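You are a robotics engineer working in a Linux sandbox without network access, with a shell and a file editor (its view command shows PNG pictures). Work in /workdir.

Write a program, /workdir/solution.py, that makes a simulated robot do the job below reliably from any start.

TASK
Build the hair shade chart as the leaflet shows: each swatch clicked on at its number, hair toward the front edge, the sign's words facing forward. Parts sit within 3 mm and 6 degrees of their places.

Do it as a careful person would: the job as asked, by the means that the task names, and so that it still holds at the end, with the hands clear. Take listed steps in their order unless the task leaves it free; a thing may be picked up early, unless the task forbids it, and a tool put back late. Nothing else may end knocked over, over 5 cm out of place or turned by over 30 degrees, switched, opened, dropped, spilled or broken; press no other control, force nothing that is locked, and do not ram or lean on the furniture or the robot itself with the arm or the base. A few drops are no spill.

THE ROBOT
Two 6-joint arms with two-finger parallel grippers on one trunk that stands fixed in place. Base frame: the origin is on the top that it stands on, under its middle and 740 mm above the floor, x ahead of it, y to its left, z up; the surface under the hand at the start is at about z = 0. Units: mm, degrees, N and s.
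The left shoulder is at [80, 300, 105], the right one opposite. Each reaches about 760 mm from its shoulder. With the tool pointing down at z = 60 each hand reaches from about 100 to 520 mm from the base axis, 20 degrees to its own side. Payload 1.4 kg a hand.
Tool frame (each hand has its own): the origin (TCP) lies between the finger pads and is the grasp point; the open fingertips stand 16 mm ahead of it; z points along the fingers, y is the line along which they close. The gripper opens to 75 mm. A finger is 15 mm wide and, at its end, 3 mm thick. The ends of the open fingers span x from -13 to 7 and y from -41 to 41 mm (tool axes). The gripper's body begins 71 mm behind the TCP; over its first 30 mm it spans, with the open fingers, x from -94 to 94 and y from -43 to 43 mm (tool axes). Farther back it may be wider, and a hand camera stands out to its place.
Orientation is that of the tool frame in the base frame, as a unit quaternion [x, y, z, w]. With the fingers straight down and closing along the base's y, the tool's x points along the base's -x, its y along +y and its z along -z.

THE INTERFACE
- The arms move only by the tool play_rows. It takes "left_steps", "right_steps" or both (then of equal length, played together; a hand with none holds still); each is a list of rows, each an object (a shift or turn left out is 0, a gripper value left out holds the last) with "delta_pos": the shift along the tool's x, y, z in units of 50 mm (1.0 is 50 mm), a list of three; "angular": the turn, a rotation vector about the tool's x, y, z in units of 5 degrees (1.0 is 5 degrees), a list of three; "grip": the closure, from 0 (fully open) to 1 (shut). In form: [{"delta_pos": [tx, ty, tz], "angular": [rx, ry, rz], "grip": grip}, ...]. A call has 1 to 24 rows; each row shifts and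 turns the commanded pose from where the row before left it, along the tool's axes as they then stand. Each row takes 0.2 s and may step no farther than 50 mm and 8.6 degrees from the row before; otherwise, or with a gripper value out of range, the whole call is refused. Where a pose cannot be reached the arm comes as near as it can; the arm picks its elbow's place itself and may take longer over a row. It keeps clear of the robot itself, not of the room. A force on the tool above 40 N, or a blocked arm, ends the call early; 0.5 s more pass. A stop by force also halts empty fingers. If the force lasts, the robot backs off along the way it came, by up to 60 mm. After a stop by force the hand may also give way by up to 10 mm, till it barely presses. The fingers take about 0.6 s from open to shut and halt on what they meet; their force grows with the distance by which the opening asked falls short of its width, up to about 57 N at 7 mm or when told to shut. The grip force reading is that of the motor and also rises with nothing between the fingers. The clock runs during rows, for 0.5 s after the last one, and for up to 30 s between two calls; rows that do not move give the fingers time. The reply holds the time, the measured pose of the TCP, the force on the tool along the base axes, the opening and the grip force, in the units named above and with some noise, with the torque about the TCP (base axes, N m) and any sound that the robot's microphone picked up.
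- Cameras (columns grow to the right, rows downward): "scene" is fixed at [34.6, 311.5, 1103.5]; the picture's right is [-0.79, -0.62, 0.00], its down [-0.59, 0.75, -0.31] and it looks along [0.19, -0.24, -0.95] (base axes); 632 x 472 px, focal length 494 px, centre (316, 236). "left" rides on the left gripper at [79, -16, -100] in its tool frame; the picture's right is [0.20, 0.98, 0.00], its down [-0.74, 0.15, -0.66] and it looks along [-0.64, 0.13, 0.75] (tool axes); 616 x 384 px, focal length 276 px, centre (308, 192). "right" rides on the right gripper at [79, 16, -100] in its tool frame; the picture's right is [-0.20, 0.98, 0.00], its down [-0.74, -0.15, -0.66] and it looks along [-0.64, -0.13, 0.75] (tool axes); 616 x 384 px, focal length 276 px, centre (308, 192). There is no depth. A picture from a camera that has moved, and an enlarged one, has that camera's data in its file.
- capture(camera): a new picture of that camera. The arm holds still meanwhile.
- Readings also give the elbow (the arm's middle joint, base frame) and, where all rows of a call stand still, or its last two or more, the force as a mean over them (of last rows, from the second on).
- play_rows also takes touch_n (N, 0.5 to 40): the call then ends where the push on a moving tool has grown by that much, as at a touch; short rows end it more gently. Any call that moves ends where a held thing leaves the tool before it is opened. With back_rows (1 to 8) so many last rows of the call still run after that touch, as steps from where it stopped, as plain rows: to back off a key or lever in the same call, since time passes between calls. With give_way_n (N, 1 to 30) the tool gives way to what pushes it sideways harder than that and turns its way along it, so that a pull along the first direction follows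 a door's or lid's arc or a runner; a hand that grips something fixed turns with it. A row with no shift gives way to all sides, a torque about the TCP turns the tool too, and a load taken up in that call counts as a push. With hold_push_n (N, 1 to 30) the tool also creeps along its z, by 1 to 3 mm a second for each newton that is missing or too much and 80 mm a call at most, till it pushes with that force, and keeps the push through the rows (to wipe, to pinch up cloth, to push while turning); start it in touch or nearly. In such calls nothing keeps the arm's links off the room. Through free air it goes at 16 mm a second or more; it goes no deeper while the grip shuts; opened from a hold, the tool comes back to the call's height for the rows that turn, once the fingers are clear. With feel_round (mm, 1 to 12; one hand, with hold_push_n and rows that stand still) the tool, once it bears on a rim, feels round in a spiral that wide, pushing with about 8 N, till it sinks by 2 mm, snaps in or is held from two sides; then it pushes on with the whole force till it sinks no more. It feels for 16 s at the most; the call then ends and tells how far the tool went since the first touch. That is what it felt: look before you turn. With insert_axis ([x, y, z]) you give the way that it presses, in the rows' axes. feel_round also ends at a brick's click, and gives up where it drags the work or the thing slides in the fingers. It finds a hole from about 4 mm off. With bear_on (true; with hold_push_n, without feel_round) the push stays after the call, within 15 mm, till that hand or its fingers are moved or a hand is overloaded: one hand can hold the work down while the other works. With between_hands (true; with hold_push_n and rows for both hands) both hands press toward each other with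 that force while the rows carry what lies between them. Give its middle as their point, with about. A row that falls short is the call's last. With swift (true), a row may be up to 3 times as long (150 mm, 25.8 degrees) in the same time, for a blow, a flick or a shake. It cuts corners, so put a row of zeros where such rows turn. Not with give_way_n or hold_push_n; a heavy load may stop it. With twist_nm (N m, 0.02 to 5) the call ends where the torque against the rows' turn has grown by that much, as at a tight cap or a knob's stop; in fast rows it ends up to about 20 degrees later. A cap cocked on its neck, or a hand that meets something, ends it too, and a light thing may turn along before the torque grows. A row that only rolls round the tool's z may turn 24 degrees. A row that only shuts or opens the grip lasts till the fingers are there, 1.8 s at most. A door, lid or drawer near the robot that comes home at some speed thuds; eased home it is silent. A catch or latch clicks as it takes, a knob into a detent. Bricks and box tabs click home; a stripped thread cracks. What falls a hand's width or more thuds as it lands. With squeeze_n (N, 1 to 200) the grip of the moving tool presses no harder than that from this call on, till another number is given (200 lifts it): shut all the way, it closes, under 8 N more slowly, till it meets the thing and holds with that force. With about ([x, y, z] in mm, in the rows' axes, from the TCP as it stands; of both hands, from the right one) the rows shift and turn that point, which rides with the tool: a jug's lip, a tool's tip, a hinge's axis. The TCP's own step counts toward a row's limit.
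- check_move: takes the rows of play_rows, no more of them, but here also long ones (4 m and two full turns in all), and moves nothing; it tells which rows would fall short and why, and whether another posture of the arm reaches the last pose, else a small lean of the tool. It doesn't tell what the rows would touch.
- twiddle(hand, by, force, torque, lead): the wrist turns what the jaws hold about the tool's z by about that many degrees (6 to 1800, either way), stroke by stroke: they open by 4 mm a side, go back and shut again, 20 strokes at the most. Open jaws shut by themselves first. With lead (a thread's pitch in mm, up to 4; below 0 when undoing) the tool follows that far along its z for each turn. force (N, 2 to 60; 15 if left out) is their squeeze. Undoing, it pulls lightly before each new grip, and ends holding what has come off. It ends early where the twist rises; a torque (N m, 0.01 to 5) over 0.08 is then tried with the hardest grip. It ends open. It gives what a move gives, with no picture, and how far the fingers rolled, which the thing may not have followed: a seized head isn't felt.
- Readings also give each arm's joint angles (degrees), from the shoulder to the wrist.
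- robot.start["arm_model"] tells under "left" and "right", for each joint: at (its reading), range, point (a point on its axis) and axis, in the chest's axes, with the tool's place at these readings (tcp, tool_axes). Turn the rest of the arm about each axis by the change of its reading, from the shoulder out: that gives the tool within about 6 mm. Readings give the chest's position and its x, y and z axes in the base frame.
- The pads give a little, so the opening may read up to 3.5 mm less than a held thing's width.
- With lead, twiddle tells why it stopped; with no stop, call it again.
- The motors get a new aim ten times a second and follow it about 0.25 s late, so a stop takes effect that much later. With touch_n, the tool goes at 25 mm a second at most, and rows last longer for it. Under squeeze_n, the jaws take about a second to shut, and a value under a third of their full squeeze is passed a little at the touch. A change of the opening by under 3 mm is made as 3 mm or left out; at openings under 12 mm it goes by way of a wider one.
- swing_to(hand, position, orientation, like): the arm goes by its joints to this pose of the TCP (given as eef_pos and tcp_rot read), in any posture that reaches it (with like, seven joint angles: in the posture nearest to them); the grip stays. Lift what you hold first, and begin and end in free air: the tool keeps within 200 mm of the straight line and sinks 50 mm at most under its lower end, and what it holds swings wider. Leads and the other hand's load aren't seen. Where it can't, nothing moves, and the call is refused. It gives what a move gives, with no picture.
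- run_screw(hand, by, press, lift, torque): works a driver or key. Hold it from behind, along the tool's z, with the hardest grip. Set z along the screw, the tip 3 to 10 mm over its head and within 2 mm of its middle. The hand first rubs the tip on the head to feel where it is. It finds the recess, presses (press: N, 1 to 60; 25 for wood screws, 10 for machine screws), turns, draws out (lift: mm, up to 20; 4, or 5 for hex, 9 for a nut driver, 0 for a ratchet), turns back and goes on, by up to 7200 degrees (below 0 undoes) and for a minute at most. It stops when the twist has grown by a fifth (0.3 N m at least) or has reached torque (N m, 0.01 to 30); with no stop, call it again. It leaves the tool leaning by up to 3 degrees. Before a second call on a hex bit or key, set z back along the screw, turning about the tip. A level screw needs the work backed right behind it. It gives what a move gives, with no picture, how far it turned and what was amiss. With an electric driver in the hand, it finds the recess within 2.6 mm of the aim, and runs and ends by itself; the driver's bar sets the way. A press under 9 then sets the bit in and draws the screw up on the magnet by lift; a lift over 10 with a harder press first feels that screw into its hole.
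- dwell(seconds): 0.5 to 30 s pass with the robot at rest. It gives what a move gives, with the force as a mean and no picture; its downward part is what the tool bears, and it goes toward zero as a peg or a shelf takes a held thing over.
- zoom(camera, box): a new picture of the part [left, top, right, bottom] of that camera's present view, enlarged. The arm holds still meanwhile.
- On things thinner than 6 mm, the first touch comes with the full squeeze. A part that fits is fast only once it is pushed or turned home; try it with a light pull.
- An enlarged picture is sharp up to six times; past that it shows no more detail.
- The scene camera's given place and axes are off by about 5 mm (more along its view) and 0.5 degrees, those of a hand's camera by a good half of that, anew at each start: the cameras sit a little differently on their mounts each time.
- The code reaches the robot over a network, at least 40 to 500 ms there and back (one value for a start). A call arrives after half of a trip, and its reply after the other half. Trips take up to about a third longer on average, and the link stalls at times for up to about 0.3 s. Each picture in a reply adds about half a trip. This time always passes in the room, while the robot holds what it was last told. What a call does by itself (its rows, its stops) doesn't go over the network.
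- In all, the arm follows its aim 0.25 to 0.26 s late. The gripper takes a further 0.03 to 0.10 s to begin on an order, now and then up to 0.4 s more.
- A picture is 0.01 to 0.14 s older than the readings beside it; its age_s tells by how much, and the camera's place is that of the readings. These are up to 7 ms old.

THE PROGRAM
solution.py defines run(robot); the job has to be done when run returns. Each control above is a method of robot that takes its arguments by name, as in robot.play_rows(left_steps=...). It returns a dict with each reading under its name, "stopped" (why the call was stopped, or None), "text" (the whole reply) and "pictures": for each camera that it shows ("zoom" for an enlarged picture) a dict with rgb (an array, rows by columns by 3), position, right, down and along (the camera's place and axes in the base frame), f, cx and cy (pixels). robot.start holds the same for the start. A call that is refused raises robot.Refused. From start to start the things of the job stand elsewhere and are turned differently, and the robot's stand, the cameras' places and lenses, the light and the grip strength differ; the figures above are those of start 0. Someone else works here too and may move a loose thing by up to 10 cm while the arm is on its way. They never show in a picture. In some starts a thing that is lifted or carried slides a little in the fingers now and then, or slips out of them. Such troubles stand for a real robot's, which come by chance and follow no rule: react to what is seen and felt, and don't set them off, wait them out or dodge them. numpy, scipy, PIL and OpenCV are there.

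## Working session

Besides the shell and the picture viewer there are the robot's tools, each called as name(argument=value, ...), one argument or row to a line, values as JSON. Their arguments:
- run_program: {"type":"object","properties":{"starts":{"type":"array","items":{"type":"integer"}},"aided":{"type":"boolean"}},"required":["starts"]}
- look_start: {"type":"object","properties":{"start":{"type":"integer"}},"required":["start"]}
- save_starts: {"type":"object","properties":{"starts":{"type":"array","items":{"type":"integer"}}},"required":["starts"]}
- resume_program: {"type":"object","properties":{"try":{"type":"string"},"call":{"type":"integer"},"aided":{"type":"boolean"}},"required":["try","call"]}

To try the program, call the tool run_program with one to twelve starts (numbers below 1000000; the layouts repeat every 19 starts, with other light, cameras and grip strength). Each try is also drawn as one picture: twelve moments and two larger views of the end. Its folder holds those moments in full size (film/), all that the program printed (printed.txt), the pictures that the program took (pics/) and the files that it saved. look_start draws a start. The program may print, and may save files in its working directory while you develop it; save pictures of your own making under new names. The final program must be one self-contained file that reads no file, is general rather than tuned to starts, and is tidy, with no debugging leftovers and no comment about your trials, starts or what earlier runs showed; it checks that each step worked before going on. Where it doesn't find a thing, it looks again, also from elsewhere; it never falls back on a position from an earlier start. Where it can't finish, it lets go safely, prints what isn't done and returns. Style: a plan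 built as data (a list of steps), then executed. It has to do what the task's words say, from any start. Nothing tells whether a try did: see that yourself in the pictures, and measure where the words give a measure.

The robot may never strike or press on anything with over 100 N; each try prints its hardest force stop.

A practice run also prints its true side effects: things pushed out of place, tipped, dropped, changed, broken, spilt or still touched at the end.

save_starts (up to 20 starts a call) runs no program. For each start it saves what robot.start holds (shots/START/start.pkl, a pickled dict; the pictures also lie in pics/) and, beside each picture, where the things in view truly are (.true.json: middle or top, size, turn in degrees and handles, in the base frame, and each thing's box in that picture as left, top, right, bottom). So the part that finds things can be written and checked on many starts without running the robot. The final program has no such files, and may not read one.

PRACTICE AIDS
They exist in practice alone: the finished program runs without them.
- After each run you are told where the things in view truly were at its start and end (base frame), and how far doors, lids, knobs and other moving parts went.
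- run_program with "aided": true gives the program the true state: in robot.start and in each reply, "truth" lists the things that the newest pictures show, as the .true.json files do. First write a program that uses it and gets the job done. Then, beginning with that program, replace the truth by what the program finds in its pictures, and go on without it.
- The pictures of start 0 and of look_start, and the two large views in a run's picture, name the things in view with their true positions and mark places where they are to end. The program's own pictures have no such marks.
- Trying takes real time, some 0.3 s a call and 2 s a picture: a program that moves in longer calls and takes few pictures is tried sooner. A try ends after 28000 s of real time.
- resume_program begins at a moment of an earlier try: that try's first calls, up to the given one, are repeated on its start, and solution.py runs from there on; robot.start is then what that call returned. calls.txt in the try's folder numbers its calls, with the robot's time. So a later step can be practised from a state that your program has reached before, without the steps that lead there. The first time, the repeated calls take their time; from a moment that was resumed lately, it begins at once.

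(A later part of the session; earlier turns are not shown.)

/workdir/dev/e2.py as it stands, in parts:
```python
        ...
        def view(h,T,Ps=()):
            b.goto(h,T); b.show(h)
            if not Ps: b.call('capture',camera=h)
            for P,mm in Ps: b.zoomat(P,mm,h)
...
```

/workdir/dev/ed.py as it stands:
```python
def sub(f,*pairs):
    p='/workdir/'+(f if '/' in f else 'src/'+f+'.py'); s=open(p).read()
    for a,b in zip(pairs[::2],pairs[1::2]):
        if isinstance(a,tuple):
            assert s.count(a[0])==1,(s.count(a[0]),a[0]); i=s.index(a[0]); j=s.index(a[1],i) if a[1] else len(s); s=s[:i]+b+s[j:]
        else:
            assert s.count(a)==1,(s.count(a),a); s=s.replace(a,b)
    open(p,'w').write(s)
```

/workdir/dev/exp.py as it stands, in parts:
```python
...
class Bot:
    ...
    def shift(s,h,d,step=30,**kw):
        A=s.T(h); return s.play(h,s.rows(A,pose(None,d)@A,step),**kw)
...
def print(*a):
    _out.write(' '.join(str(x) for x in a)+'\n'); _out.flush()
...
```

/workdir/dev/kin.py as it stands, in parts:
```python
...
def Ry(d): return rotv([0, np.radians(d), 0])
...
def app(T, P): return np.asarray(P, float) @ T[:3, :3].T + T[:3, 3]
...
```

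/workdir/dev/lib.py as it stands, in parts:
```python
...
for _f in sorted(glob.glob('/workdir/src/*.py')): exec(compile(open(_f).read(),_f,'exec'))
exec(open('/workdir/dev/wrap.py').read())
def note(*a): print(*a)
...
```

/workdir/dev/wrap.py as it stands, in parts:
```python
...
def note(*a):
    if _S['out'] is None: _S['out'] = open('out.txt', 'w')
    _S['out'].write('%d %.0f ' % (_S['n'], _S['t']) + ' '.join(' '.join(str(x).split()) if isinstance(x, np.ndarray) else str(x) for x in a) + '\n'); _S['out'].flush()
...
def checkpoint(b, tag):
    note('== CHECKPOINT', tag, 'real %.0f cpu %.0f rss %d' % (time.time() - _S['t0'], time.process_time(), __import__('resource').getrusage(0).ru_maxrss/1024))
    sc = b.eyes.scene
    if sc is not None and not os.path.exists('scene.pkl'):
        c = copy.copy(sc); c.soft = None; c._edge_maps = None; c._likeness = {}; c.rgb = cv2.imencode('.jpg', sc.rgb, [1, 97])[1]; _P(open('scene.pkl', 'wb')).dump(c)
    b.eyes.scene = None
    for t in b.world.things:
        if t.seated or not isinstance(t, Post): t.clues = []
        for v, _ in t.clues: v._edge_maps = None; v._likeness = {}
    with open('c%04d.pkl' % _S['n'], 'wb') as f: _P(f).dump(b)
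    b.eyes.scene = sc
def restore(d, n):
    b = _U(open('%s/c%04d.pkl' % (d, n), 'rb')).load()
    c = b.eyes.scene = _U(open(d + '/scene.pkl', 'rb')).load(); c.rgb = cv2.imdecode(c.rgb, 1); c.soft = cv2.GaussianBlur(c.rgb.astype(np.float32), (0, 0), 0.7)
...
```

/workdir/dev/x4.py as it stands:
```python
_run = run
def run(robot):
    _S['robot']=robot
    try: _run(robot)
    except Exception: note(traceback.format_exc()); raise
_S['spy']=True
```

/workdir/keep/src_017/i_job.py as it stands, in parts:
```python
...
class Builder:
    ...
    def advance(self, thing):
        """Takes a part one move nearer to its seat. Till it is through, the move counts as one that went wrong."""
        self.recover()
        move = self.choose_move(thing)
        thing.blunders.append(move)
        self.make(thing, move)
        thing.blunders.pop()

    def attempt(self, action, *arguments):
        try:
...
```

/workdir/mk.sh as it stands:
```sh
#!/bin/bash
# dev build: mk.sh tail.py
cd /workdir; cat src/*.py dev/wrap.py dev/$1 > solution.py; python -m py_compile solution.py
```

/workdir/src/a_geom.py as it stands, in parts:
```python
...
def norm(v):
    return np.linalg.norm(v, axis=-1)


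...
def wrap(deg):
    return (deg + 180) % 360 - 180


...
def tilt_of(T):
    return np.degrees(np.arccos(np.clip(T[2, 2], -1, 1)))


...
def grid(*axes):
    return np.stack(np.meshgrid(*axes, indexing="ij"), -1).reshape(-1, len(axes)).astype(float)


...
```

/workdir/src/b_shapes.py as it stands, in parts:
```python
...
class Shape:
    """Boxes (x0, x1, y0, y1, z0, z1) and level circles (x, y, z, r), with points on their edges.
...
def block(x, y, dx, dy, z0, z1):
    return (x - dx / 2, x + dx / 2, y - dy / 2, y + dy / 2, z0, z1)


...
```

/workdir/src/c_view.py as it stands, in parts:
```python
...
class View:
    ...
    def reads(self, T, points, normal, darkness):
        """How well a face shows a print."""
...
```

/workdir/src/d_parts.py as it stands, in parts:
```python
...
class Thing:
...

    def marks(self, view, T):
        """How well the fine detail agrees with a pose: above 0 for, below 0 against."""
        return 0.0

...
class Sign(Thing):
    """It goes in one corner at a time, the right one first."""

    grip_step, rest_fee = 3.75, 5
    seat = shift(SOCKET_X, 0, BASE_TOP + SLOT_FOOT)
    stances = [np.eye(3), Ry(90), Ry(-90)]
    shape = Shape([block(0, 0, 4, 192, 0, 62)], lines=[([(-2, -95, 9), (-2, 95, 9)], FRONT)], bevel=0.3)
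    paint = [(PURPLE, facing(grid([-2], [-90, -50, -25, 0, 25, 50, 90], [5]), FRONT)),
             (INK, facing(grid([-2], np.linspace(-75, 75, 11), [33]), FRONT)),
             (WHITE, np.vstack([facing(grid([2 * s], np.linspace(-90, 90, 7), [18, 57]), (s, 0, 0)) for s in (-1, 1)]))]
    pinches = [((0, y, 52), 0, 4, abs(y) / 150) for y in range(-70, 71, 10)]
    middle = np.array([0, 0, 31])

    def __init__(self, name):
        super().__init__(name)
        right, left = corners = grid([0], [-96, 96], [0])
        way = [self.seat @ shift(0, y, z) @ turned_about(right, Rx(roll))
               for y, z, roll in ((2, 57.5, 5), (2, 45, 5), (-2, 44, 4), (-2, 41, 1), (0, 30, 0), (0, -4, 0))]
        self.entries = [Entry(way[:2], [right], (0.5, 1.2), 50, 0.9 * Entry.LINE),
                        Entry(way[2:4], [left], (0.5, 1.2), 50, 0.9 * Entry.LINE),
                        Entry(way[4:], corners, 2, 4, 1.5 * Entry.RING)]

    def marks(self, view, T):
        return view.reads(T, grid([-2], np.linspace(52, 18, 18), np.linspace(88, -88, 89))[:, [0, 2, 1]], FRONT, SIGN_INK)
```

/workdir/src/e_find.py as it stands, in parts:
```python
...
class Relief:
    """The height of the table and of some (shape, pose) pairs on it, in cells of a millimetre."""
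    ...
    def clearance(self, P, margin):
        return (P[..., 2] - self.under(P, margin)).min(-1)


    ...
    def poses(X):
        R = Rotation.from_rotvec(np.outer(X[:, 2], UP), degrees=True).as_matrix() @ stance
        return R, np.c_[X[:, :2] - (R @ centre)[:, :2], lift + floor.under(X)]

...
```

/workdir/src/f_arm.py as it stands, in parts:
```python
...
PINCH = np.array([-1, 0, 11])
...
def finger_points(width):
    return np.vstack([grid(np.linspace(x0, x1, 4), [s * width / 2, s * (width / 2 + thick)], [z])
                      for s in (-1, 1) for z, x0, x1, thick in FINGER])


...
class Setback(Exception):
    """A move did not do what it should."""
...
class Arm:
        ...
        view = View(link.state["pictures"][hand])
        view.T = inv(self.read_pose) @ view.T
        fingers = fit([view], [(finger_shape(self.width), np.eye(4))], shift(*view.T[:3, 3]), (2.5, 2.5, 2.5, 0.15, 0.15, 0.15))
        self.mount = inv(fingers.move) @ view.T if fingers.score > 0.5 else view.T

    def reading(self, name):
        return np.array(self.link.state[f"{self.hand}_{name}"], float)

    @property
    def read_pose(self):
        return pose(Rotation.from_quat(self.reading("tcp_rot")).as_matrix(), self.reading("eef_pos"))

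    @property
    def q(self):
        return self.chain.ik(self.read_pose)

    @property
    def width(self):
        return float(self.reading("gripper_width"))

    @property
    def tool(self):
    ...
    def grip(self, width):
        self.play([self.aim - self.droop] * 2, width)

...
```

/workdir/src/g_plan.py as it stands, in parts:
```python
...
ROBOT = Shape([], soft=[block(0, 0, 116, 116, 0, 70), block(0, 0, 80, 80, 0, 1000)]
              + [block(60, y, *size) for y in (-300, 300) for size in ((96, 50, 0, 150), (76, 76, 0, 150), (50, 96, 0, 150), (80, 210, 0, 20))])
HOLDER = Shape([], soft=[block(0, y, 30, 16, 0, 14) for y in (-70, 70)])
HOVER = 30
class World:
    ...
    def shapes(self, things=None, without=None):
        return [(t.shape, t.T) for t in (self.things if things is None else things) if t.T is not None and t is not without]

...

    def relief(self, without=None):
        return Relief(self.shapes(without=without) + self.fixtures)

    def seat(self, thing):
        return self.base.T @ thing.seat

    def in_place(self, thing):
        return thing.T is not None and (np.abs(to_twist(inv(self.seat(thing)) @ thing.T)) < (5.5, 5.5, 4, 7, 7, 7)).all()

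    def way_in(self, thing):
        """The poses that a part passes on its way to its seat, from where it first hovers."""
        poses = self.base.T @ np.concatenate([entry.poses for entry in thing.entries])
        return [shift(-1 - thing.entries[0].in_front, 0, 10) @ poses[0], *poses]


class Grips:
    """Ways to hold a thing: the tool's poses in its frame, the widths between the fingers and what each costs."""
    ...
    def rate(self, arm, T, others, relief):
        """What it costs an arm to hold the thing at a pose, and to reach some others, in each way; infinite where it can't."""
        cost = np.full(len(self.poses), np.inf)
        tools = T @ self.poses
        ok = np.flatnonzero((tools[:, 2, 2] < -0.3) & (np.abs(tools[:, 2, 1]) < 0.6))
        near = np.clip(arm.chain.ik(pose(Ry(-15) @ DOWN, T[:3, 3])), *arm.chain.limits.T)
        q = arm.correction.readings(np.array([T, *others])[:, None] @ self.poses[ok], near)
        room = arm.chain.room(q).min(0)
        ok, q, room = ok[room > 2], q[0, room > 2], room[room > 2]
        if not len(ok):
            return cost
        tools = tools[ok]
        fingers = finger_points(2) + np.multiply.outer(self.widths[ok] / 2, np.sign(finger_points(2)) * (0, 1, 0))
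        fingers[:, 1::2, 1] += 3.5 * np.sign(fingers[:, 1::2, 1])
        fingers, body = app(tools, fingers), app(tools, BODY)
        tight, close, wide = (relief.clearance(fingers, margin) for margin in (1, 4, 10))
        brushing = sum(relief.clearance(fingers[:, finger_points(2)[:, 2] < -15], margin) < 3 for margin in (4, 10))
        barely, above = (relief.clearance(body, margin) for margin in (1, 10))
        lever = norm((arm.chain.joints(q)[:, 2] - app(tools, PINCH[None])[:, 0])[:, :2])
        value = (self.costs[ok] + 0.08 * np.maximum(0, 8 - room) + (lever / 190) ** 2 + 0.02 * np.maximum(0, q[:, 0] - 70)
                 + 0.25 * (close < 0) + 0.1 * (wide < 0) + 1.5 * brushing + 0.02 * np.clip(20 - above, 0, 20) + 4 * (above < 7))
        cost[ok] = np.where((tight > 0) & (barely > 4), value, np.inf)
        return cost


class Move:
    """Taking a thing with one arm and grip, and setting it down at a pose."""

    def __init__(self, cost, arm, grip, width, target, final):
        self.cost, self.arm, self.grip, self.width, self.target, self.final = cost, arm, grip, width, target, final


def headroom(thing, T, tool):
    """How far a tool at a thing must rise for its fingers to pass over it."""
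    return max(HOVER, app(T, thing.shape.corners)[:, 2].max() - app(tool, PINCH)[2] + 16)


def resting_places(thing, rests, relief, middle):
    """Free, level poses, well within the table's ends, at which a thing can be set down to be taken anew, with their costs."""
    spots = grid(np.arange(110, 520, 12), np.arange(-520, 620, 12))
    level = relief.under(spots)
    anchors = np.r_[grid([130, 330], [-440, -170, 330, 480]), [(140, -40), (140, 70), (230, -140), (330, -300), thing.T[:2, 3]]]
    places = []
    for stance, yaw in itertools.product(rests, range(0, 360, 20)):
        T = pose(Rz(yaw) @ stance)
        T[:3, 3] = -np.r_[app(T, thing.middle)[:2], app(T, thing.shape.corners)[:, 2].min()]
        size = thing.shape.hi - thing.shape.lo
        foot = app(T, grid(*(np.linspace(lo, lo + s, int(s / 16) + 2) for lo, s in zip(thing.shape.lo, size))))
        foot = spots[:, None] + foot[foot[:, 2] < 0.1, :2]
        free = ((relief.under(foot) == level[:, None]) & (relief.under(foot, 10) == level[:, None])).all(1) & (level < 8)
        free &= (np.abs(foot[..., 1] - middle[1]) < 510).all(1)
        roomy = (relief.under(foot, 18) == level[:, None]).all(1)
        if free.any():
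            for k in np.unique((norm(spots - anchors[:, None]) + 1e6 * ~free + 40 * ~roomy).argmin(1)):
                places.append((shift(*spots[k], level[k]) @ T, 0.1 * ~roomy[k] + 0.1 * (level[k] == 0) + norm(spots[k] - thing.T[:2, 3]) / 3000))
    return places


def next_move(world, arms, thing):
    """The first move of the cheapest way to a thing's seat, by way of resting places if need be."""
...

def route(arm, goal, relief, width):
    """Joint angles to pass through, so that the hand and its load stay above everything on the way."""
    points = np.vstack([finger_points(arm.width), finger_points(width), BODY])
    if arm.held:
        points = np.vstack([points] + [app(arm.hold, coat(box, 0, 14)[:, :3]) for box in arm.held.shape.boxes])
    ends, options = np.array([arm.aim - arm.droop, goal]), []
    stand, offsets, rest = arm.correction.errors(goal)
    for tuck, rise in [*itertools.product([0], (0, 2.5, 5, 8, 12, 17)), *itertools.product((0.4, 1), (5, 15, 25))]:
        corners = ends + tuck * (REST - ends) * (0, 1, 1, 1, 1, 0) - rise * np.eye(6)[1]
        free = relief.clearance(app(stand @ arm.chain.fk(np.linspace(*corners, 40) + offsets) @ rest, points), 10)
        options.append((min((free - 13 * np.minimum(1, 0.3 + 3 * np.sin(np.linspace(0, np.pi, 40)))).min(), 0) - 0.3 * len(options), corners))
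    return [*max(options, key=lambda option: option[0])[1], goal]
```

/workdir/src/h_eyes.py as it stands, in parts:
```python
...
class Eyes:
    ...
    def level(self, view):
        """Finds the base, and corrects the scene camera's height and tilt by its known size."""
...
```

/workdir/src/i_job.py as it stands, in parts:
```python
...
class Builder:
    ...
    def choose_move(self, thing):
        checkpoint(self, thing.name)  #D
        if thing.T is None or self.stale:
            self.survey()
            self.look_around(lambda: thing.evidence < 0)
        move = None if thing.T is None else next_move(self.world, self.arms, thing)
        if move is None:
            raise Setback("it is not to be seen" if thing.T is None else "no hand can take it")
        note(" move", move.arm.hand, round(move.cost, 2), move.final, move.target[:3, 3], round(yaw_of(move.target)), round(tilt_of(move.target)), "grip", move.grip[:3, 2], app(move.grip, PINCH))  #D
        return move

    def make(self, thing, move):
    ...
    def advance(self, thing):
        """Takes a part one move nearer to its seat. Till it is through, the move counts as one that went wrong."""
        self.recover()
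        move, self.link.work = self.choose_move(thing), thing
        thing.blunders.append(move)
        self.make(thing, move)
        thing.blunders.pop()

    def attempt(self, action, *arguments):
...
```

```bash
cd /workdir && cat > /tmp/e.py <<'EOF'
exec(open('/workdir/dev/ed.py').read())
sub('g_plan',
'''    def relief(self, without=None):
        return Relief(self.shapes(without=without) + self.fixtures)
''','''    def relief(self, *without):
        return Relief(self.shapes([thing for thing in self.things if thing not in without]) + self.fixtures)
''',
'''        brushing = sum(relief.clearance(fingers[:, finger_points(2)[:, 2] < -15], margin) < 3 for margin in (4, 10))
''','''        shanks = fingers[:, finger_points(2)[:, 2] < -15]
        brushing = sum(fee * (relief.clearance(shanks, margin) < 3) for margin, fee in ((4, 1.5), (10, 1.5), (15, 0.6)))
''',
"+ 1.5 * brushing +","+ brushing +",
('class Move:','def headroom'),'''# Taking a thing with one arm and grip, and setting it down at a target, which is its seat if the move is final.
Move = collections.namedtuple("Move", "cost thing arm grip width target final")


class Handling:
    """What it costs to take a thing, and to hold it elsewhere, with each arm and grip."""

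    def __init__(self, world, arms, thing, ignoring=()):
        self.arms, self.thing, self.relief = arms, thing, world.relief(thing, *ignoring)
        self.skewed, self.seat = [Grips(thing, skew) for skew in thing.skews], world.seat(thing)
        takings = np.array([self.rate(thing.T, skew=k) for k in range(len(self.skewed))])
        self.taking, self.best_skew = takings.min(0), takings.argmin(0)
        self.seating = self.rate(self.seat, world.way_in(thing))
        self.hindrance = min(self.taking.min(), 10) + min(self.seating.min(), 10)
        for blunder in thing.blunders:
            alike = (self.skewed[0].poses[:, :3, :3] * blunder.grip[:3, :3]).sum((1, 2)) > 2.95
            self.taking += np.concatenate([(arm is blunder.arm) * (0.2 + 0.5 * alike) for arm in arms])

    def rate(self, T, others=None, skew=0):
        return np.concatenate([self.skewed[skew].rate(arm, T, others or [shift(z=HOVER) @ T], self.relief) for arm in self.arms])

    def resting(self, places):
        return np.array([self.rate(T) for T in places]).reshape(len(places), len(self.taking))

    def cheapest(self, targets, costs):
        """The best move, if there is any, to one of some targets, given what each arm and grip cost from there on."""
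        costs = self.taking + costs
        if not np.isfinite(costs).any():
            return None
        row, column = np.unravel_index(costs.argmin(), costs.shape)
        grips = self.skewed[self.best_skew[column]]
        hand, k = divmod(column, len(grips.poses))
        return Move(costs.min(), self.thing, self.arms[hand], grips.poses[k], grips.widths[k], targets[row], targets[row] is self.seat)


''',
'''    places = []
''','''    places, fees = [], []
''',
('                places.append((shift(*spots[k]','def route'),'''                places.append(shift(*spots[k], level[k]) @ T)
                fees.append(thing.rest_fee + 0.1 * ~roomy[k] + 0.1 * (level[k] == 0) + norm(spots[k] - thing.T[:2, 3]) / 3000)
    return places, np.reshape(fees, (-1, 1))


def onward_move(world, arms, thing):
    """The first move of the cheapest way to a thing's seat, by way of resting places if need be."""
    ways = Handling(world, arms, thing)
    best = ways.cheapest([ways.seat], ways.seating[None])
    for rests, patience in (thing.rests[:1], 0.2), (thing.rests, 1.8):
        if best and best.cost < ways.taking.min() + thing.rest_fee + patience:
            break
        places, fees = resting_places(thing, rests, ways.relief, world.base.T[:3, 3])
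        there, from_grip = ways.resting(places), ways.seating
        for _ in range(4):
            from_place = fees + (there + from_grip).min(1, keepdims=True)
            from_grip = np.minimum(from_grip, (there + from_place).min(0, initial=np.inf))
        best = ways.cheapest([ways.seat, *places], np.vstack([ways.seating, there + from_place]))
    return best


def clearing_move(world, arms, thing):
    """If loose parts are much in a thing's way, a move that sets aside the one that is most to blame."""
    def spot(part):
        return app(part.T, part.middle)

    def hindrance(ignoring):
        return Handling(world, arms, thing, ignoring).hindrance

    loose = [part for part in world.loose() if part.T is not None]
    near = [part for part in loose if part.small and part is not thing and not world.in_place(part)
            and norm(spot(part) - [spot(thing), world.seat(thing)[:3, 3]]).min() < 140]
    if not near or hindrance([]) < hindrance(near) + 1.3:
        return None
    for part in sorted(near, key=lambda part: hindrance([part]) - hindrance([other for other in near if other is not part]))[:2]:
        ways = Handling(world, arms, part)
        places, fees = resting_places(part, part.rests[:2], ways.relief, world.base.T[:3, 3])
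        others = np.array([spot(other) for other in loose + [thing] * 2 if other is not part])
        crowding = [[2 * np.maximum(0, 1 - norm(others - app(T, part.middle)) / 150).sum()] for T in places]
        move = ways.cheapest(places, ways.resting(places) + fees + np.reshape(crowding, fees.shape))
        if move and ways.taking.min() < hindrance([]) - hindrance(near) + 0.5:
            return move
    return None


''')
sub('i_job',
"move = None if thing.T is None else next_move(self.world, self.arms, thing)\n        if move is None:\n            raise Setback(\"it is not to be seen\" if thing.T is None else \"no hand can take it\")",
'''if thing.T is None:
            raise Setback("it is not to be seen")
        move = clearing_move(self.world, self.arms, thing) or onward_move(self.world, self.arms, thing)
        if move is None:
            raise Setback("no hand can take it")''',
'note(" move", move.arm.hand, round(move.cost, 2), move.final,','note(" move", move.arm.hand, round(move.cost, 2), move.final, "ASIDE " + move.thing.name if move.thing is not thing else "",',
'''        move, self.link.work = self.choose_move(thing), thing
        thing.blunders.append(move)
        self.make(thing, move)
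        thing.blunders.pop()
''','''        move = self.choose_move(thing)
        self.link.work = move.thing
        move.thing.blunders.append(move)
        self.make(move.thing, move)
        move.thing.blunders.pop()
''')
sub('d_parts','''    stances = [np.eye(3), Ry(90), Ry(-90)]
    shape = Shape([block(0, 0, 4, 192''','''    shape = Shape([block(0, 0, 4, 192''',
'''    def marks(self, view, T):
        return view.reads(T, grid([-2], np.linspace(52''','''    @property
    def stances(self):
        return [np.eye(3)] + [Ry(90), Ry(-90)] * bool(self.blunders)

    def marks(self, view, T):
        return view.reads(T, grid([-2], np.linspace(52''')
sub('dev/wrap.py','''    for t in b.world.things:
        if t.seated or not isinstance(t, Post): t.clues = []
''','''    kept = [t.clues for t in b.world.things]
    for t in b.world.things:
        if t.seated or not isinstance(t, Post): t.clues = []
''','''    b.eyes.scene = sc
def restore''','''    b.eyes.scene = sc
    for t, c in zip(b.world.things, kept): t.clues = c
def restore''')
EOF
python /tmp/e.py; grep -n "relief(" src/*.py; ls -d v/w*; for d in runs/0{10,17,20}_*; do echo $d $(ls $d/c*.pkl 2>/dev/null| head -1); done
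```

```text
src/g_plan.py:38:    def relief(self, *without):
src/g_plan.py:99:        self.arms, self.thing, self.relief = arms, thing, world.relief(thing, *ignoring)
src/h_eyes.py:145:        P[:, 2] = self.world.relief().under(P)
src/i_job.py:23:        corners = route(arm, goal, self.world.relief(arm.held), width or arm.width)
src/i_job.py:92:        T[2, 3] += max(0, 3.2 - self.world.relief(thing).clearance(app(T, finger_points(move.width + 2)), 0))
src/i_job.py:196:            if arm.held or self.world.relief().clearance(app(arm.tool, finger_points(arm.width)), 10) < 5:
v/w110011
v/w16
v/w19
v/w2
v/w20
v/w21
v/w23
v/w24
v/w25
v/w26
v/w27
v/w33
v/w330033
v/w36
v/w37
v/w47
v/w48
v/w550055
v/w6006
v/w69
v/w80
v/w8008
v/w86
v/w87
runs/010_start2
runs/010_start3
runs/010_start7
runs/010_start9
runs/017_start32 runs/017_start32/c0034.pkl
runs/017_start39 runs/017_start39/c0033.pkl
runs/017_start40 runs/017_start40/c0033.pkl
runs/017_start44 runs/017_start44/c0034.pkl
runs/017_start47 runs/017_start47/c0032.pkl
runs/020_start76 runs/020_start76/c0034.pkl
runs/020_start80 runs/020_start80/c0055.pkl
runs/020_start81 runs/020_start81/c0033.pkl
runs/020_start84 runs/020_start84/c0033.pkl
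runs/020_start86 runs/020_start86/c0032.pkl
runs/020_start87 runs/020_start87/c0032.pkl
```

```bash
cd /workdir && cat > dev/pl.py <<'EOF'
exec(open('/workdir/dev/lib.py').read())
SRC={0:('runs/020_start76',34),1:('runs/017_start39',33),2:('runs/017_start40',33),3:('v/w330033',1),4:('v/w23',0),5:('runs/020_start81',33),6:('runs/017_start44',34),7:('v/w26',0),8:('runs/020_start84',33),9:('runs/017_start47',32),10:('runs/020_start86',32),11:('runs/020_start87',32),12:('v/w69',0),13:('runs/017_start32',34),14:('v/w33',0),16:('v/w16',0),17:('v/w36',0),18:('v/w37',0)}
def layout(k):
    d,n=SRC[k]; b=restore('/workdir/'+d,n); w=b.world
    if len(w.fixtures)<2 and w.parts[-1].T is not None: w.fixtures.append((HOLDER, shift(z=-w.parts[-1].T[2, 3]) @ w.parts[-1].T))
    w.fixtures[0]=(ROBOT,np.eye(4)); return b
if __name__=='__main__':
  S=list(SRC)[int(sys.argv[1][1])::2] if sys.argv[1][0]=='h' else [int(s) for s in sys.argv[1].split(',')]
  for s in S:
    b=layout(s); w=b.world; out=[]; t0=time.time(); n=0; worst=0
    for t in w.parts:
        if t.T is None: out.append(t.name+':unseen'); t.T=w.seat(t); t.seated=True; continue
        cs=[];hs=''
        for k in range(8):
            t1=time.time(); m=clearing_move(w,b.arms,t) or onward_move(w,b.arms,t); worst=max(worst,time.time()-t1)
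            if m is None: cs.append(np.inf); break
            cs.append(m.cost); m.thing.T=m.target; n+=1; hs+=m.arm.hand[0]+('H' if app(m.grip,PINCH)[0]<-20 else '')+('Z' if m.width==17 else '')+('(%s %s %d)'%(m.thing.name,np.round(m.target[:2,3]),tilt_of(m.target)) if m.thing is not t else '')
            if m.final: break
        if cs[0]>3.6 or len(cs)>2 or 'H' in hs or 'Z' in hs or '(' in hs: out.append('%s:%s %s'%(t.name,hs,np.round(cs,1)))
        t.T=w.seat(t); t.seated=True
    print(s,'moves',n,'%.0fs worst %.0f'%(time.time()-t0,worst),'; '.join(out),flush=True)
EOF
export OMP_NUM_THREADS=1 OPENBLAS_NUM_THREADS=1; (python dev/pl.py h0 & python dev/pl.py h1; wait) 2>&1 | sort -n | cut -c1-420
```

```text
0 moves 23 14s worst 2 
1 moves 24 27s worst 11 right post:rrl [3.9 2.2 0.1]
2 moves 23 25s worst 11 right post:rrr [3.7 2.  0. ]
3 moves 22 13s worst 3 
4 moves 23 15s worst 2 
5 moves 22 13s worst 2 
6 moves 22 15s worst 5 swatch 6.4:r(left post [ 326. -436.] 0)rr [1.1 1.2 0.1]
7 moves 23 19s worst 6 swatch 1.0:r(left post [ 134. -412.] 0)rl [1.3 1.3 0.2]
8 moves 24 26s worst 12 right post:rrr [3.  1.9 0. ]
9 moves 20 12s worst 2 swatch 6.4:r [5.1]
10 moves 24 28s worst 11 swatch 6.4:r(right post [ 326. -436.] 0)rr [1.1 1.4 0.2]; left post:rrl [3.4 2.1 0.1]
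11 moves 23 17s worst 5 swatch V2:r(left post [134.  68.] 0)rr [1.3 1.8 0.2]
12 moves 21 10s worst 2 
13 moves 23 14s worst 3 
14 moves 23 23s worst 11 right post:rrr [3.9 2.  0. ]
16 moves 21 12s worst 2 swatch 10.0:unseen
17 moves 24 26s worst 11 left post:rrl [3.5 2.  0. ]
18 moves 22 13s worst 2 
```

```bash
cd /workdir && ./mk.sh x4.py && rm -rf keep/src_022 && cp -r src keep/src_022 && df -h /workdir | tail -1
```

```text
/dev/vda        252G  3.9G   78G   5% /
```

run_program(
  starts=[88,90,91,92,93,94],
)

```text
start 88: the program ran to its end; ended at 1148 s after 665 calls; force stops 0; side effects: none; picture: runs/022_start88/film.png
truly, at the start (base frame, mm): chart base middle [336.0, 15.0, 15.0], turned -90.0 degrees; sign post middle [348.0, -393.0, 41.0], turned 92.0 degrees; sign post middle [305.0, -452.0, 35.0], turned -93.0 degrees; chart sign middle [470.0, -290.0, 37.0], turned -90.0 degrees; fashion shade strip middle [337.0, 359.0, 16.0], turned -89.0 degrees; natural shade strip middle [229.0, 357.0, 16.0], turned -89.0 degrees; warm shade strip middle [513.0, 404.0, 15.0], turned 71.0 degrees; hair swatch middle [299.0, -341.0, 14.0], turned -90.0 degrees; hair swatch middle [385.0, -288.0, 14.0], turned -90.0 degrees; hair swatch middle [213.0, -235.0, 14.0], turned -90.0 degrees; hair swatch middle [299.0, -182.0, 14.0], turned -90.0 degrees; hair swatch middle [413.0, -193.0, 14.0], turned 82.0 degrees; hair swatch middle [213.0, -341.0, 14.0], turned -90.0 degrees; hair swatch middle [299.0, -235.0, 14.0], turned -90.0 degrees; hair swatch middle [299.0, -288.0, 14.0], turned -90.0 degrees; hair swatch middle [195.0, -294.0, 14.0], turned -75.0 degrees
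truly, at the end (base frame, mm): chart base middle [336.0, 15.0, 15.0], turned -90.0 degrees; sign post middle [465.0, 114.0, 51.0], turned -90.0 degrees; sign post middle [463.0, -86.0, 51.0], turned 90.0 degrees; chart sign middle [464.0, 15.0, 63.0], turned -91.0 degrees; fashion shade strip middle [231.0, 16.0, 26.0], turned -90.0 degrees; natural shade strip middle [400.0, 15.0, 26.0], turned -91.0 degrees; warm shade strip middle [316.0, 15.0, 26.0], turned -91.0 degrees; hair swatch middle [394.0, 93.0, 29.0], turned -91.0 degrees; hair swatch middle [393.0, 41.0, 29.0], turned -90.0 degrees; hair swatch middle [393.0, -11.0, 29.0], turned -91.0 degrees; hair swatch middle [392.0, -62.0, 29.0], turned -92.0 degrees; hair swatch middle [309.0, 93.0, 29.0], turned -92.0 degrees; hair swatch middle [309.0, 41.0, 29.0], turned -91.0 degrees; hair swatch middle [308.0, -12.0, 29.0], turned -89.0 degrees; hair swatch middle [308.0, -63.0, 29.0], turned -91.0 degrees; hair swatch middle [225.0, 95.0, 29.0], turned -92.0 degrees
Setback: the hand is held up
The shade chart is built.

start 90: the program ran to its end; ended at 1372 s after 723 calls; force stops 0; side effects: none; picture: runs/022_start90/film.png
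truly, at the start (base frame, mm): chart base middle [350.0, 13.0, 15.0], turned -92.0 degrees; sign post middle [216.0, -460.0, 35.0], turned 93.0 degrees; chart sign middle [470.0, -290.0, 37.0], turned -90.0 degrees; fashion shade strip middle [341.0, 362.0, 16.0], turned -90.0 degrees; natural shade strip middle [233.0, 363.0, 16.0], turned -90.0 degrees; warm shade strip middle [449.0, 362.0, 16.0], turned -90.0 degrees; hair swatch middle [299.0, -341.0, 14.0], turned -90.0 degrees; hair swatch middle [385.0, -288.0, 14.0], turned -90.0 degrees; hair swatch middle [213.0, -235.0, 14.0], turned -90.0 degrees; hair swatch middle [299.0, -182.0, 14.0], turned -90.0 degrees; hair swatch middle [385.0, -182.0, 14.0], turned -90.0 degrees; hair swatch middle [213.0, -341.0, 14.0], turned -90.0 degrees; hair swatch middle [310.0, -228.0, 14.0], turned 86.0 degrees; hair swatch middle [299.0, -288.0, 14.0], turned -90.0 degrees; hair swatch middle [213.0, -288.0, 14.0], turned -90.0 degrees; hair swatch middle [394.0, -352.0, 14.0], turned -75.0 degrees
truly, at the end (base frame, mm): chart base middle [350.0, 13.0, 15.0], turned -92.0 degrees; sign post middle [481.0, 109.0, 51.0], turned -91.0 degrees; sign post middle [476.0, -91.0, 51.0], turned 87.0 degrees; chart sign middle [502.0, -215.0, 14.0], turned -91.0 degrees; fashion shade strip middle [246.0, 15.0, 26.0], turned -92.0 degrees; natural shade strip middle [414.0, 10.0, 26.0], turned -92.0 degrees; warm shade strip middle [330.0, 13.0, 26.0], turned -92.0 degrees; hair swatch middle [409.0, 88.0, 29.0], turned -91.0 degrees; hair swatch middle [407.0, 36.0, 29.0], turned -92.0 degrees; hair swatch middle [406.0, -16.0, 29.0], turned -92.0 degrees; hair swatch middle [404.0, -68.0, 29.0], turned -90.0 degrees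; hair swatch middle [325.0, 92.0, 29.0], turned -93.0 degrees; hair swatch middle [324.0, 40.0, 29.0], turned -93.0 degrees; hair swatch middle [322.0, -13.0, 29.0], turned -92.0 degrees; hair swatch middle [320.0, -65.0, 29.0], turned -92.0 degrees; hair swatch middle [241.0, 93.0, 29.0], turned -92.0 degrees
Setback: the arm fell short
Setback: stopped in row 6 (right hand): the held thing left the tool; the commanded pose is now the measured one
Setback: no hand can take it
Setback: no hand can take it
Setback: no hand can take it
Setback: no hand can take it
Setback: no hand can take it
Setback: no hand can take it
Setback: no hand can take it
Not done: sign

start 91: the program ran to its end; ended at 1742 s after 766 calls; force stops 0; side effects: none; picture: runs/022_start91/film.png
truly, at the start (base frame, mm): chart base middle [338.0, 38.0, 15.0], turned -88.0 degrees; sign post middle [447.0, -464.0, 35.0], turned 31.0 degrees; sign post middle [331.0, -453.0, 35.0], turned 34.0 degrees; chart sign middle [470.0, -290.0, 37.0], turned -90.0 degrees; fashion shade strip middle [335.0, 330.0, 16.0], turned -90.0 degrees; natural shade strip middle [227.0, 330.0, 16.0], turned -90.0 degrees; warm shade strip middle [473.0, 369.0, 16.0], turned 75.0 degrees; hair swatch middle [305.0, -362.0, 14.0], turned 49.0 degrees; hair swatch middle [385.0, -288.0, 14.0], turned -90.0 degrees; hair swatch middle [213.0, -235.0, 14.0], turned -90.0 degrees; hair swatch middle [299.0, -182.0, 14.0], turned -90.0 degrees; hair swatch middle [385.0, -182.0, 14.0], turned -90.0 degrees; hair swatch middle [213.0, -341.0, 14.0], turned -90.0 degrees; hair swatch middle [299.0, -235.0, 14.0], turned -90.0 degrees; hair swatch middle [299.0, -288.0, 14.0], turned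 -90.0 degrees; hair swatch middle [203.0, -290.0, 14.0], turned -102.0 degrees
truly, at the end (base frame, mm): chart base middle [338.0, 38.0, 15.0], turned -88.0 degrees; sign post middle [463.0, 141.0, 51.0], turned -89.0 degrees; sign post middle [469.0, -58.0, 51.0], turned 92.0 degrees; chart sign middle [536.0, -293.0, 5.0], turned -101.0 degrees; fashion shade strip middle [233.0, 35.0, 26.0], turned -89.0 degrees; natural shade strip middle [402.0, 39.0, 26.0], turned -88.0 degrees; warm shade strip middle [317.0, 38.0, 26.0], turned -88.0 degrees; hair swatch middle [392.0, 117.0, 29.0], turned -88.0 degrees; hair swatch middle [394.0, 65.0, 29.0], turned -88.0 degrees; hair swatch middle [395.0, 13.0, 29.0], turned -89.0 degrees; hair swatch middle [397.0, -39.0, 29.0], turned -88.0 degrees; hair swatch middle [308.0, 116.0, 29.0], turned -90.0 degrees; hair swatch middle [309.0, 63.0, 29.0], turned -88.0 degrees; hair swatch middle [311.0, 12.0, 29.0], turned -90.0 degrees; hair swatch middle [312.0, -40.0, 29.0], turned -89.0 degrees; hair swatch middle [226.0, 61.0, 29.0], turned -89.0 degrees
Setback: the fingers missed it
Setback: it does not go in
Setback: no hand can take it
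Setback: no hand can take it
Setback: no hand can take it
Setback: no hand can take it
Setback: no hand can take it
Setback: no hand can take it
Setback: no hand can take it
Not done: sign

start 92: the program ran to its end; ended at 1067 s after 603 calls; force stops 0; side effects: none; picture: runs/022_start92/film.png
truly, at the start (base frame, mm): chart base middle [345.0, 15.0, 15.0], turned -93.0 degrees; sign post middle [280.0, -463.0, 35.0], turned -43.0 degrees; sign post middle [394.0, -459.0, 35.0], turned -25.0 degrees; chart sign middle [470.0, -290.0, 37.0], turned -90.0 degrees; fashion shade strip middle [335.0, 330.0, 16.0], turned -90.0 degrees; natural shade strip middle [227.0, 330.0, 16.0], turned -90.0 degrees; warm shade strip middle [518.0, 401.0, 14.0], turned 83.0 degrees; hair swatch middle [299.0, -341.0, 14.0], turned -90.0 degrees; hair swatch middle [385.0, -288.0, 14.0], turned -90.0 degrees; hair swatch middle [213.0, -235.0, 14.0], turned -90.0 degrees; hair swatch middle [299.0, -182.0, 14.0], turned -90.0 degrees; hair swatch middle [385.0, -182.0, 14.0], turned -90.0 degrees; hair swatch middle [213.0, -341.0, 14.0], turned -90.0 degrees; hair swatch middle [299.0, -235.0, 14.0], turned -90.0 degrees; hair swatch middle [299.0, -288.0, 14.0], turned -90.0 degrees; hair swatch middle [213.0, -288.0, 14.0], turned -90.0 degrees
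truly, at the end (base frame, mm): chart base middle [345.0, 15.0, 15.0], turned -93.0 degrees; sign post middle [478.0, 108.0, 51.0], turned -93.0 degrees; sign post middle [468.0, -92.0, 51.0], turned 87.0 degrees; chart sign middle [473.0, 7.0, 63.0], turned -93.0 degrees; fashion shade strip middle [241.0, 20.0, 26.0], turned -93.0 degrees; natural shade strip middle [409.0, 11.0, 26.0], turned -93.0 degrees; warm shade strip middle [325.0, 15.0, 26.0], turned -93.0 degrees; hair swatch middle [406.0, 89.0, 29.0], turned -94.0 degrees; hair swatch middle [404.0, 37.0, 29.0], turned -94.0 degrees; hair swatch middle [401.0, -14.0, 29.0], turned -95.0 degrees; hair swatch middle [398.0, -67.0, 29.0], turned -92.0 degrees; hair swatch middle [321.0, 93.0, 29.0], turned -92.0 degrees; hair swatch middle [319.0, 42.0, 29.0], turned -93.0 degrees; hair swatch middle [316.0, -10.0, 29.0], turned -93.0 degrees; hair swatch middle [313.0, -62.0, 29.0], turned -94.0 degrees; hair swatch middle [237.0, 98.0, 29.0], turned -94.0 degrees
The shade chart is built.

start 93: the program ran to its end; ended at 1562 s after 634 calls; force stops 0; side effects: none; picture: runs/022_start93/film.png
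truly, at the start (base frame, mm): chart base middle [339.0, 67.0, 15.0], turned -94.0 degrees; sign post middle [530.0, -294.0, 9.0], turned -1.0 degrees; sign post middle [375.0, -428.0, 9.0], turned -104.0 degrees; chart sign middle [470.0, -240.0, 37.0], turned -90.0 degrees; fashion shade strip middle [335.0, 380.0, 16.0], turned -90.0 degrees; natural shade strip middle [227.0, 380.0, 16.0], turned -90.0 degrees; warm shade strip middle [443.0, 380.0, 16.0], turned -90.0 degrees; hair swatch middle [299.0, -291.0, 14.0], turned -90.0 degrees; hair swatch middle [385.0, -238.0, 14.0], turned -90.0 degrees; hair swatch middle [213.0, -185.0, 14.0], turned -90.0 degrees; hair swatch middle [299.0, -132.0, 14.0], turned -90.0 degrees; hair swatch middle [385.0, -132.0, 14.0], turned -90.0 degrees; hair swatch middle [213.0, -291.0, 14.0], turned -90.0 degrees; hair swatch middle [299.0, -185.0, 14.0], turned -90.0 degrees; hair swatch middle [297.0, -242.0, 14.0], turned 71.0 degrees; hair swatch middle [213.0, -238.0, 14.0], turned -90.0 degrees
truly, at the end (base frame, mm): chart base middle [339.0, 67.0, 15.0], turned -94.0 degrees; sign post middle [530.0, -294.0, 9.0], turned -1.0 degrees; sign post middle [473.0, 158.0, 51.0], turned -92.0 degrees; chart sign middle [470.0, -240.0, 37.0], turned -90.0 degrees; fashion shade strip middle [235.0, 74.0, 26.0], turned -94.0 degrees; natural shade strip middle [403.0, 63.0, 26.0], turned -94.0 degrees; warm shade strip middle [319.0, 68.0, 26.0], turned -93.0 degrees; hair swatch middle [401.0, 141.0, 29.0], turned -94.0 degrees; hair swatch middle [398.0, 90.0, 29.0], turned -95.0 degrees; hair swatch middle [394.0, 37.0, 29.0], turned -93.0 degrees; hair swatch middle [391.0, -14.0, 29.0], turned -94.0 degrees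; hair swatch middle [316.0, 146.0, 29.0], turned -93.0 degrees; hair swatch middle [313.0, 94.0, 29.0], turned -93.0 degrees; hair swatch middle [310.0, 42.0, 29.0], turned -94.0 degrees; hair swatch middle [307.0, -9.0, 29.0], turned -96.0 degrees; hair swatch middle [229.0, 100.0, 29.0], turned -93.0 degrees
Setback: no hand can take it
Setback: no hand can take it
Setback: no hand can take it
Setback: no hand can take it
Setback: no hand can take it
Setback: no hand can take it
Setback: no hand can take it
Setback: no hand can take it
Not done: right post, sign

start 94: the program ran to its end; ended at 1297 s after 596 calls; force stops 0; side effects: none; picture: runs/022_start94/film.png
truly, at the start (base frame, mm): chart base middle [346.0, 69.0, 15.0], turned -89.0 degrees; sign post middle [435.0, -369.0, 41.0], turned 44.0 degrees; sign post middle [349.0, -328.0, 41.0], turned -82.0 degrees; chart sign middle [470.0, -240.0, 37.0], turned -90.0 degrees; fashion shade strip middle [335.0, 380.0, 16.0], turned -90.0 degrees; natural shade strip middle [227.0, 380.0, 16.0], turned -90.0 degrees; warm shade strip middle [443.0, 380.0, 16.0], turned -90.0 degrees; hair swatch middle [299.0, -291.0, 14.0], turned -90.0 degrees; hair swatch middle [385.0, -238.0, 14.0], turned -90.0 degrees; hair swatch middle [213.0, -185.0, 14.0], turned -90.0 degrees; hair swatch middle [299.0, -132.0, 14.0], turned -90.0 degrees; hair swatch middle [385.0, -132.0, 14.0], turned -90.0 degrees; hair swatch middle [213.0, -291.0, 14.0], turned -90.0 degrees; hair swatch middle [299.0, -185.0, 14.0], turned -90.0 degrees; hair swatch middle [299.0, -238.0, 14.0], turned -90.0 degrees; hair swatch middle [213.0, -238.0, 14.0], turned -90.0 degrees
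truly, at the end (base frame, mm): chart base middle [346.0, 69.0, 15.0], turned -89.0 degrees; sign post middle [472.0, 172.0, 51.0], turned -89.0 degrees; sign post middle [476.0, -28.0, 51.0], turned 91.0 degrees; chart sign middle [473.0, 71.0, 63.0], turned -89.0 degrees; fashion shade strip middle [242.0, 66.0, 26.0], turned -89.0 degrees; natural shade strip middle [410.0, 70.0, 26.0], turned -89.0 degrees; warm shade strip middle [325.0, 68.0, 26.0], turned -89.0 degrees; hair swatch middle [401.0, 148.0, 29.0], turned -89.0 degrees; hair swatch middle [402.0, 96.0, 29.0], turned -89.0 degrees; hair swatch middle [403.0, 44.0, 29.0], turned -89.0 degrees; hair swatch middle [404.0, -8.0, 29.0], turned -89.0 degrees; hair swatch middle [316.0, 146.0, 29.0], turned -89.0 degrees; hair swatch middle [317.0, 94.0, 29.0], turned -89.0 degrees; hair swatch middle [318.0, 42.0, 29.0], turned -88.0 degrees; hair swatch middle [320.0, -10.0, 29.0], turned -88.0 degrees; hair swatch middle [233.0, 144.0, 29.0], turned -89.0 degrees
The shade chart is built.
```

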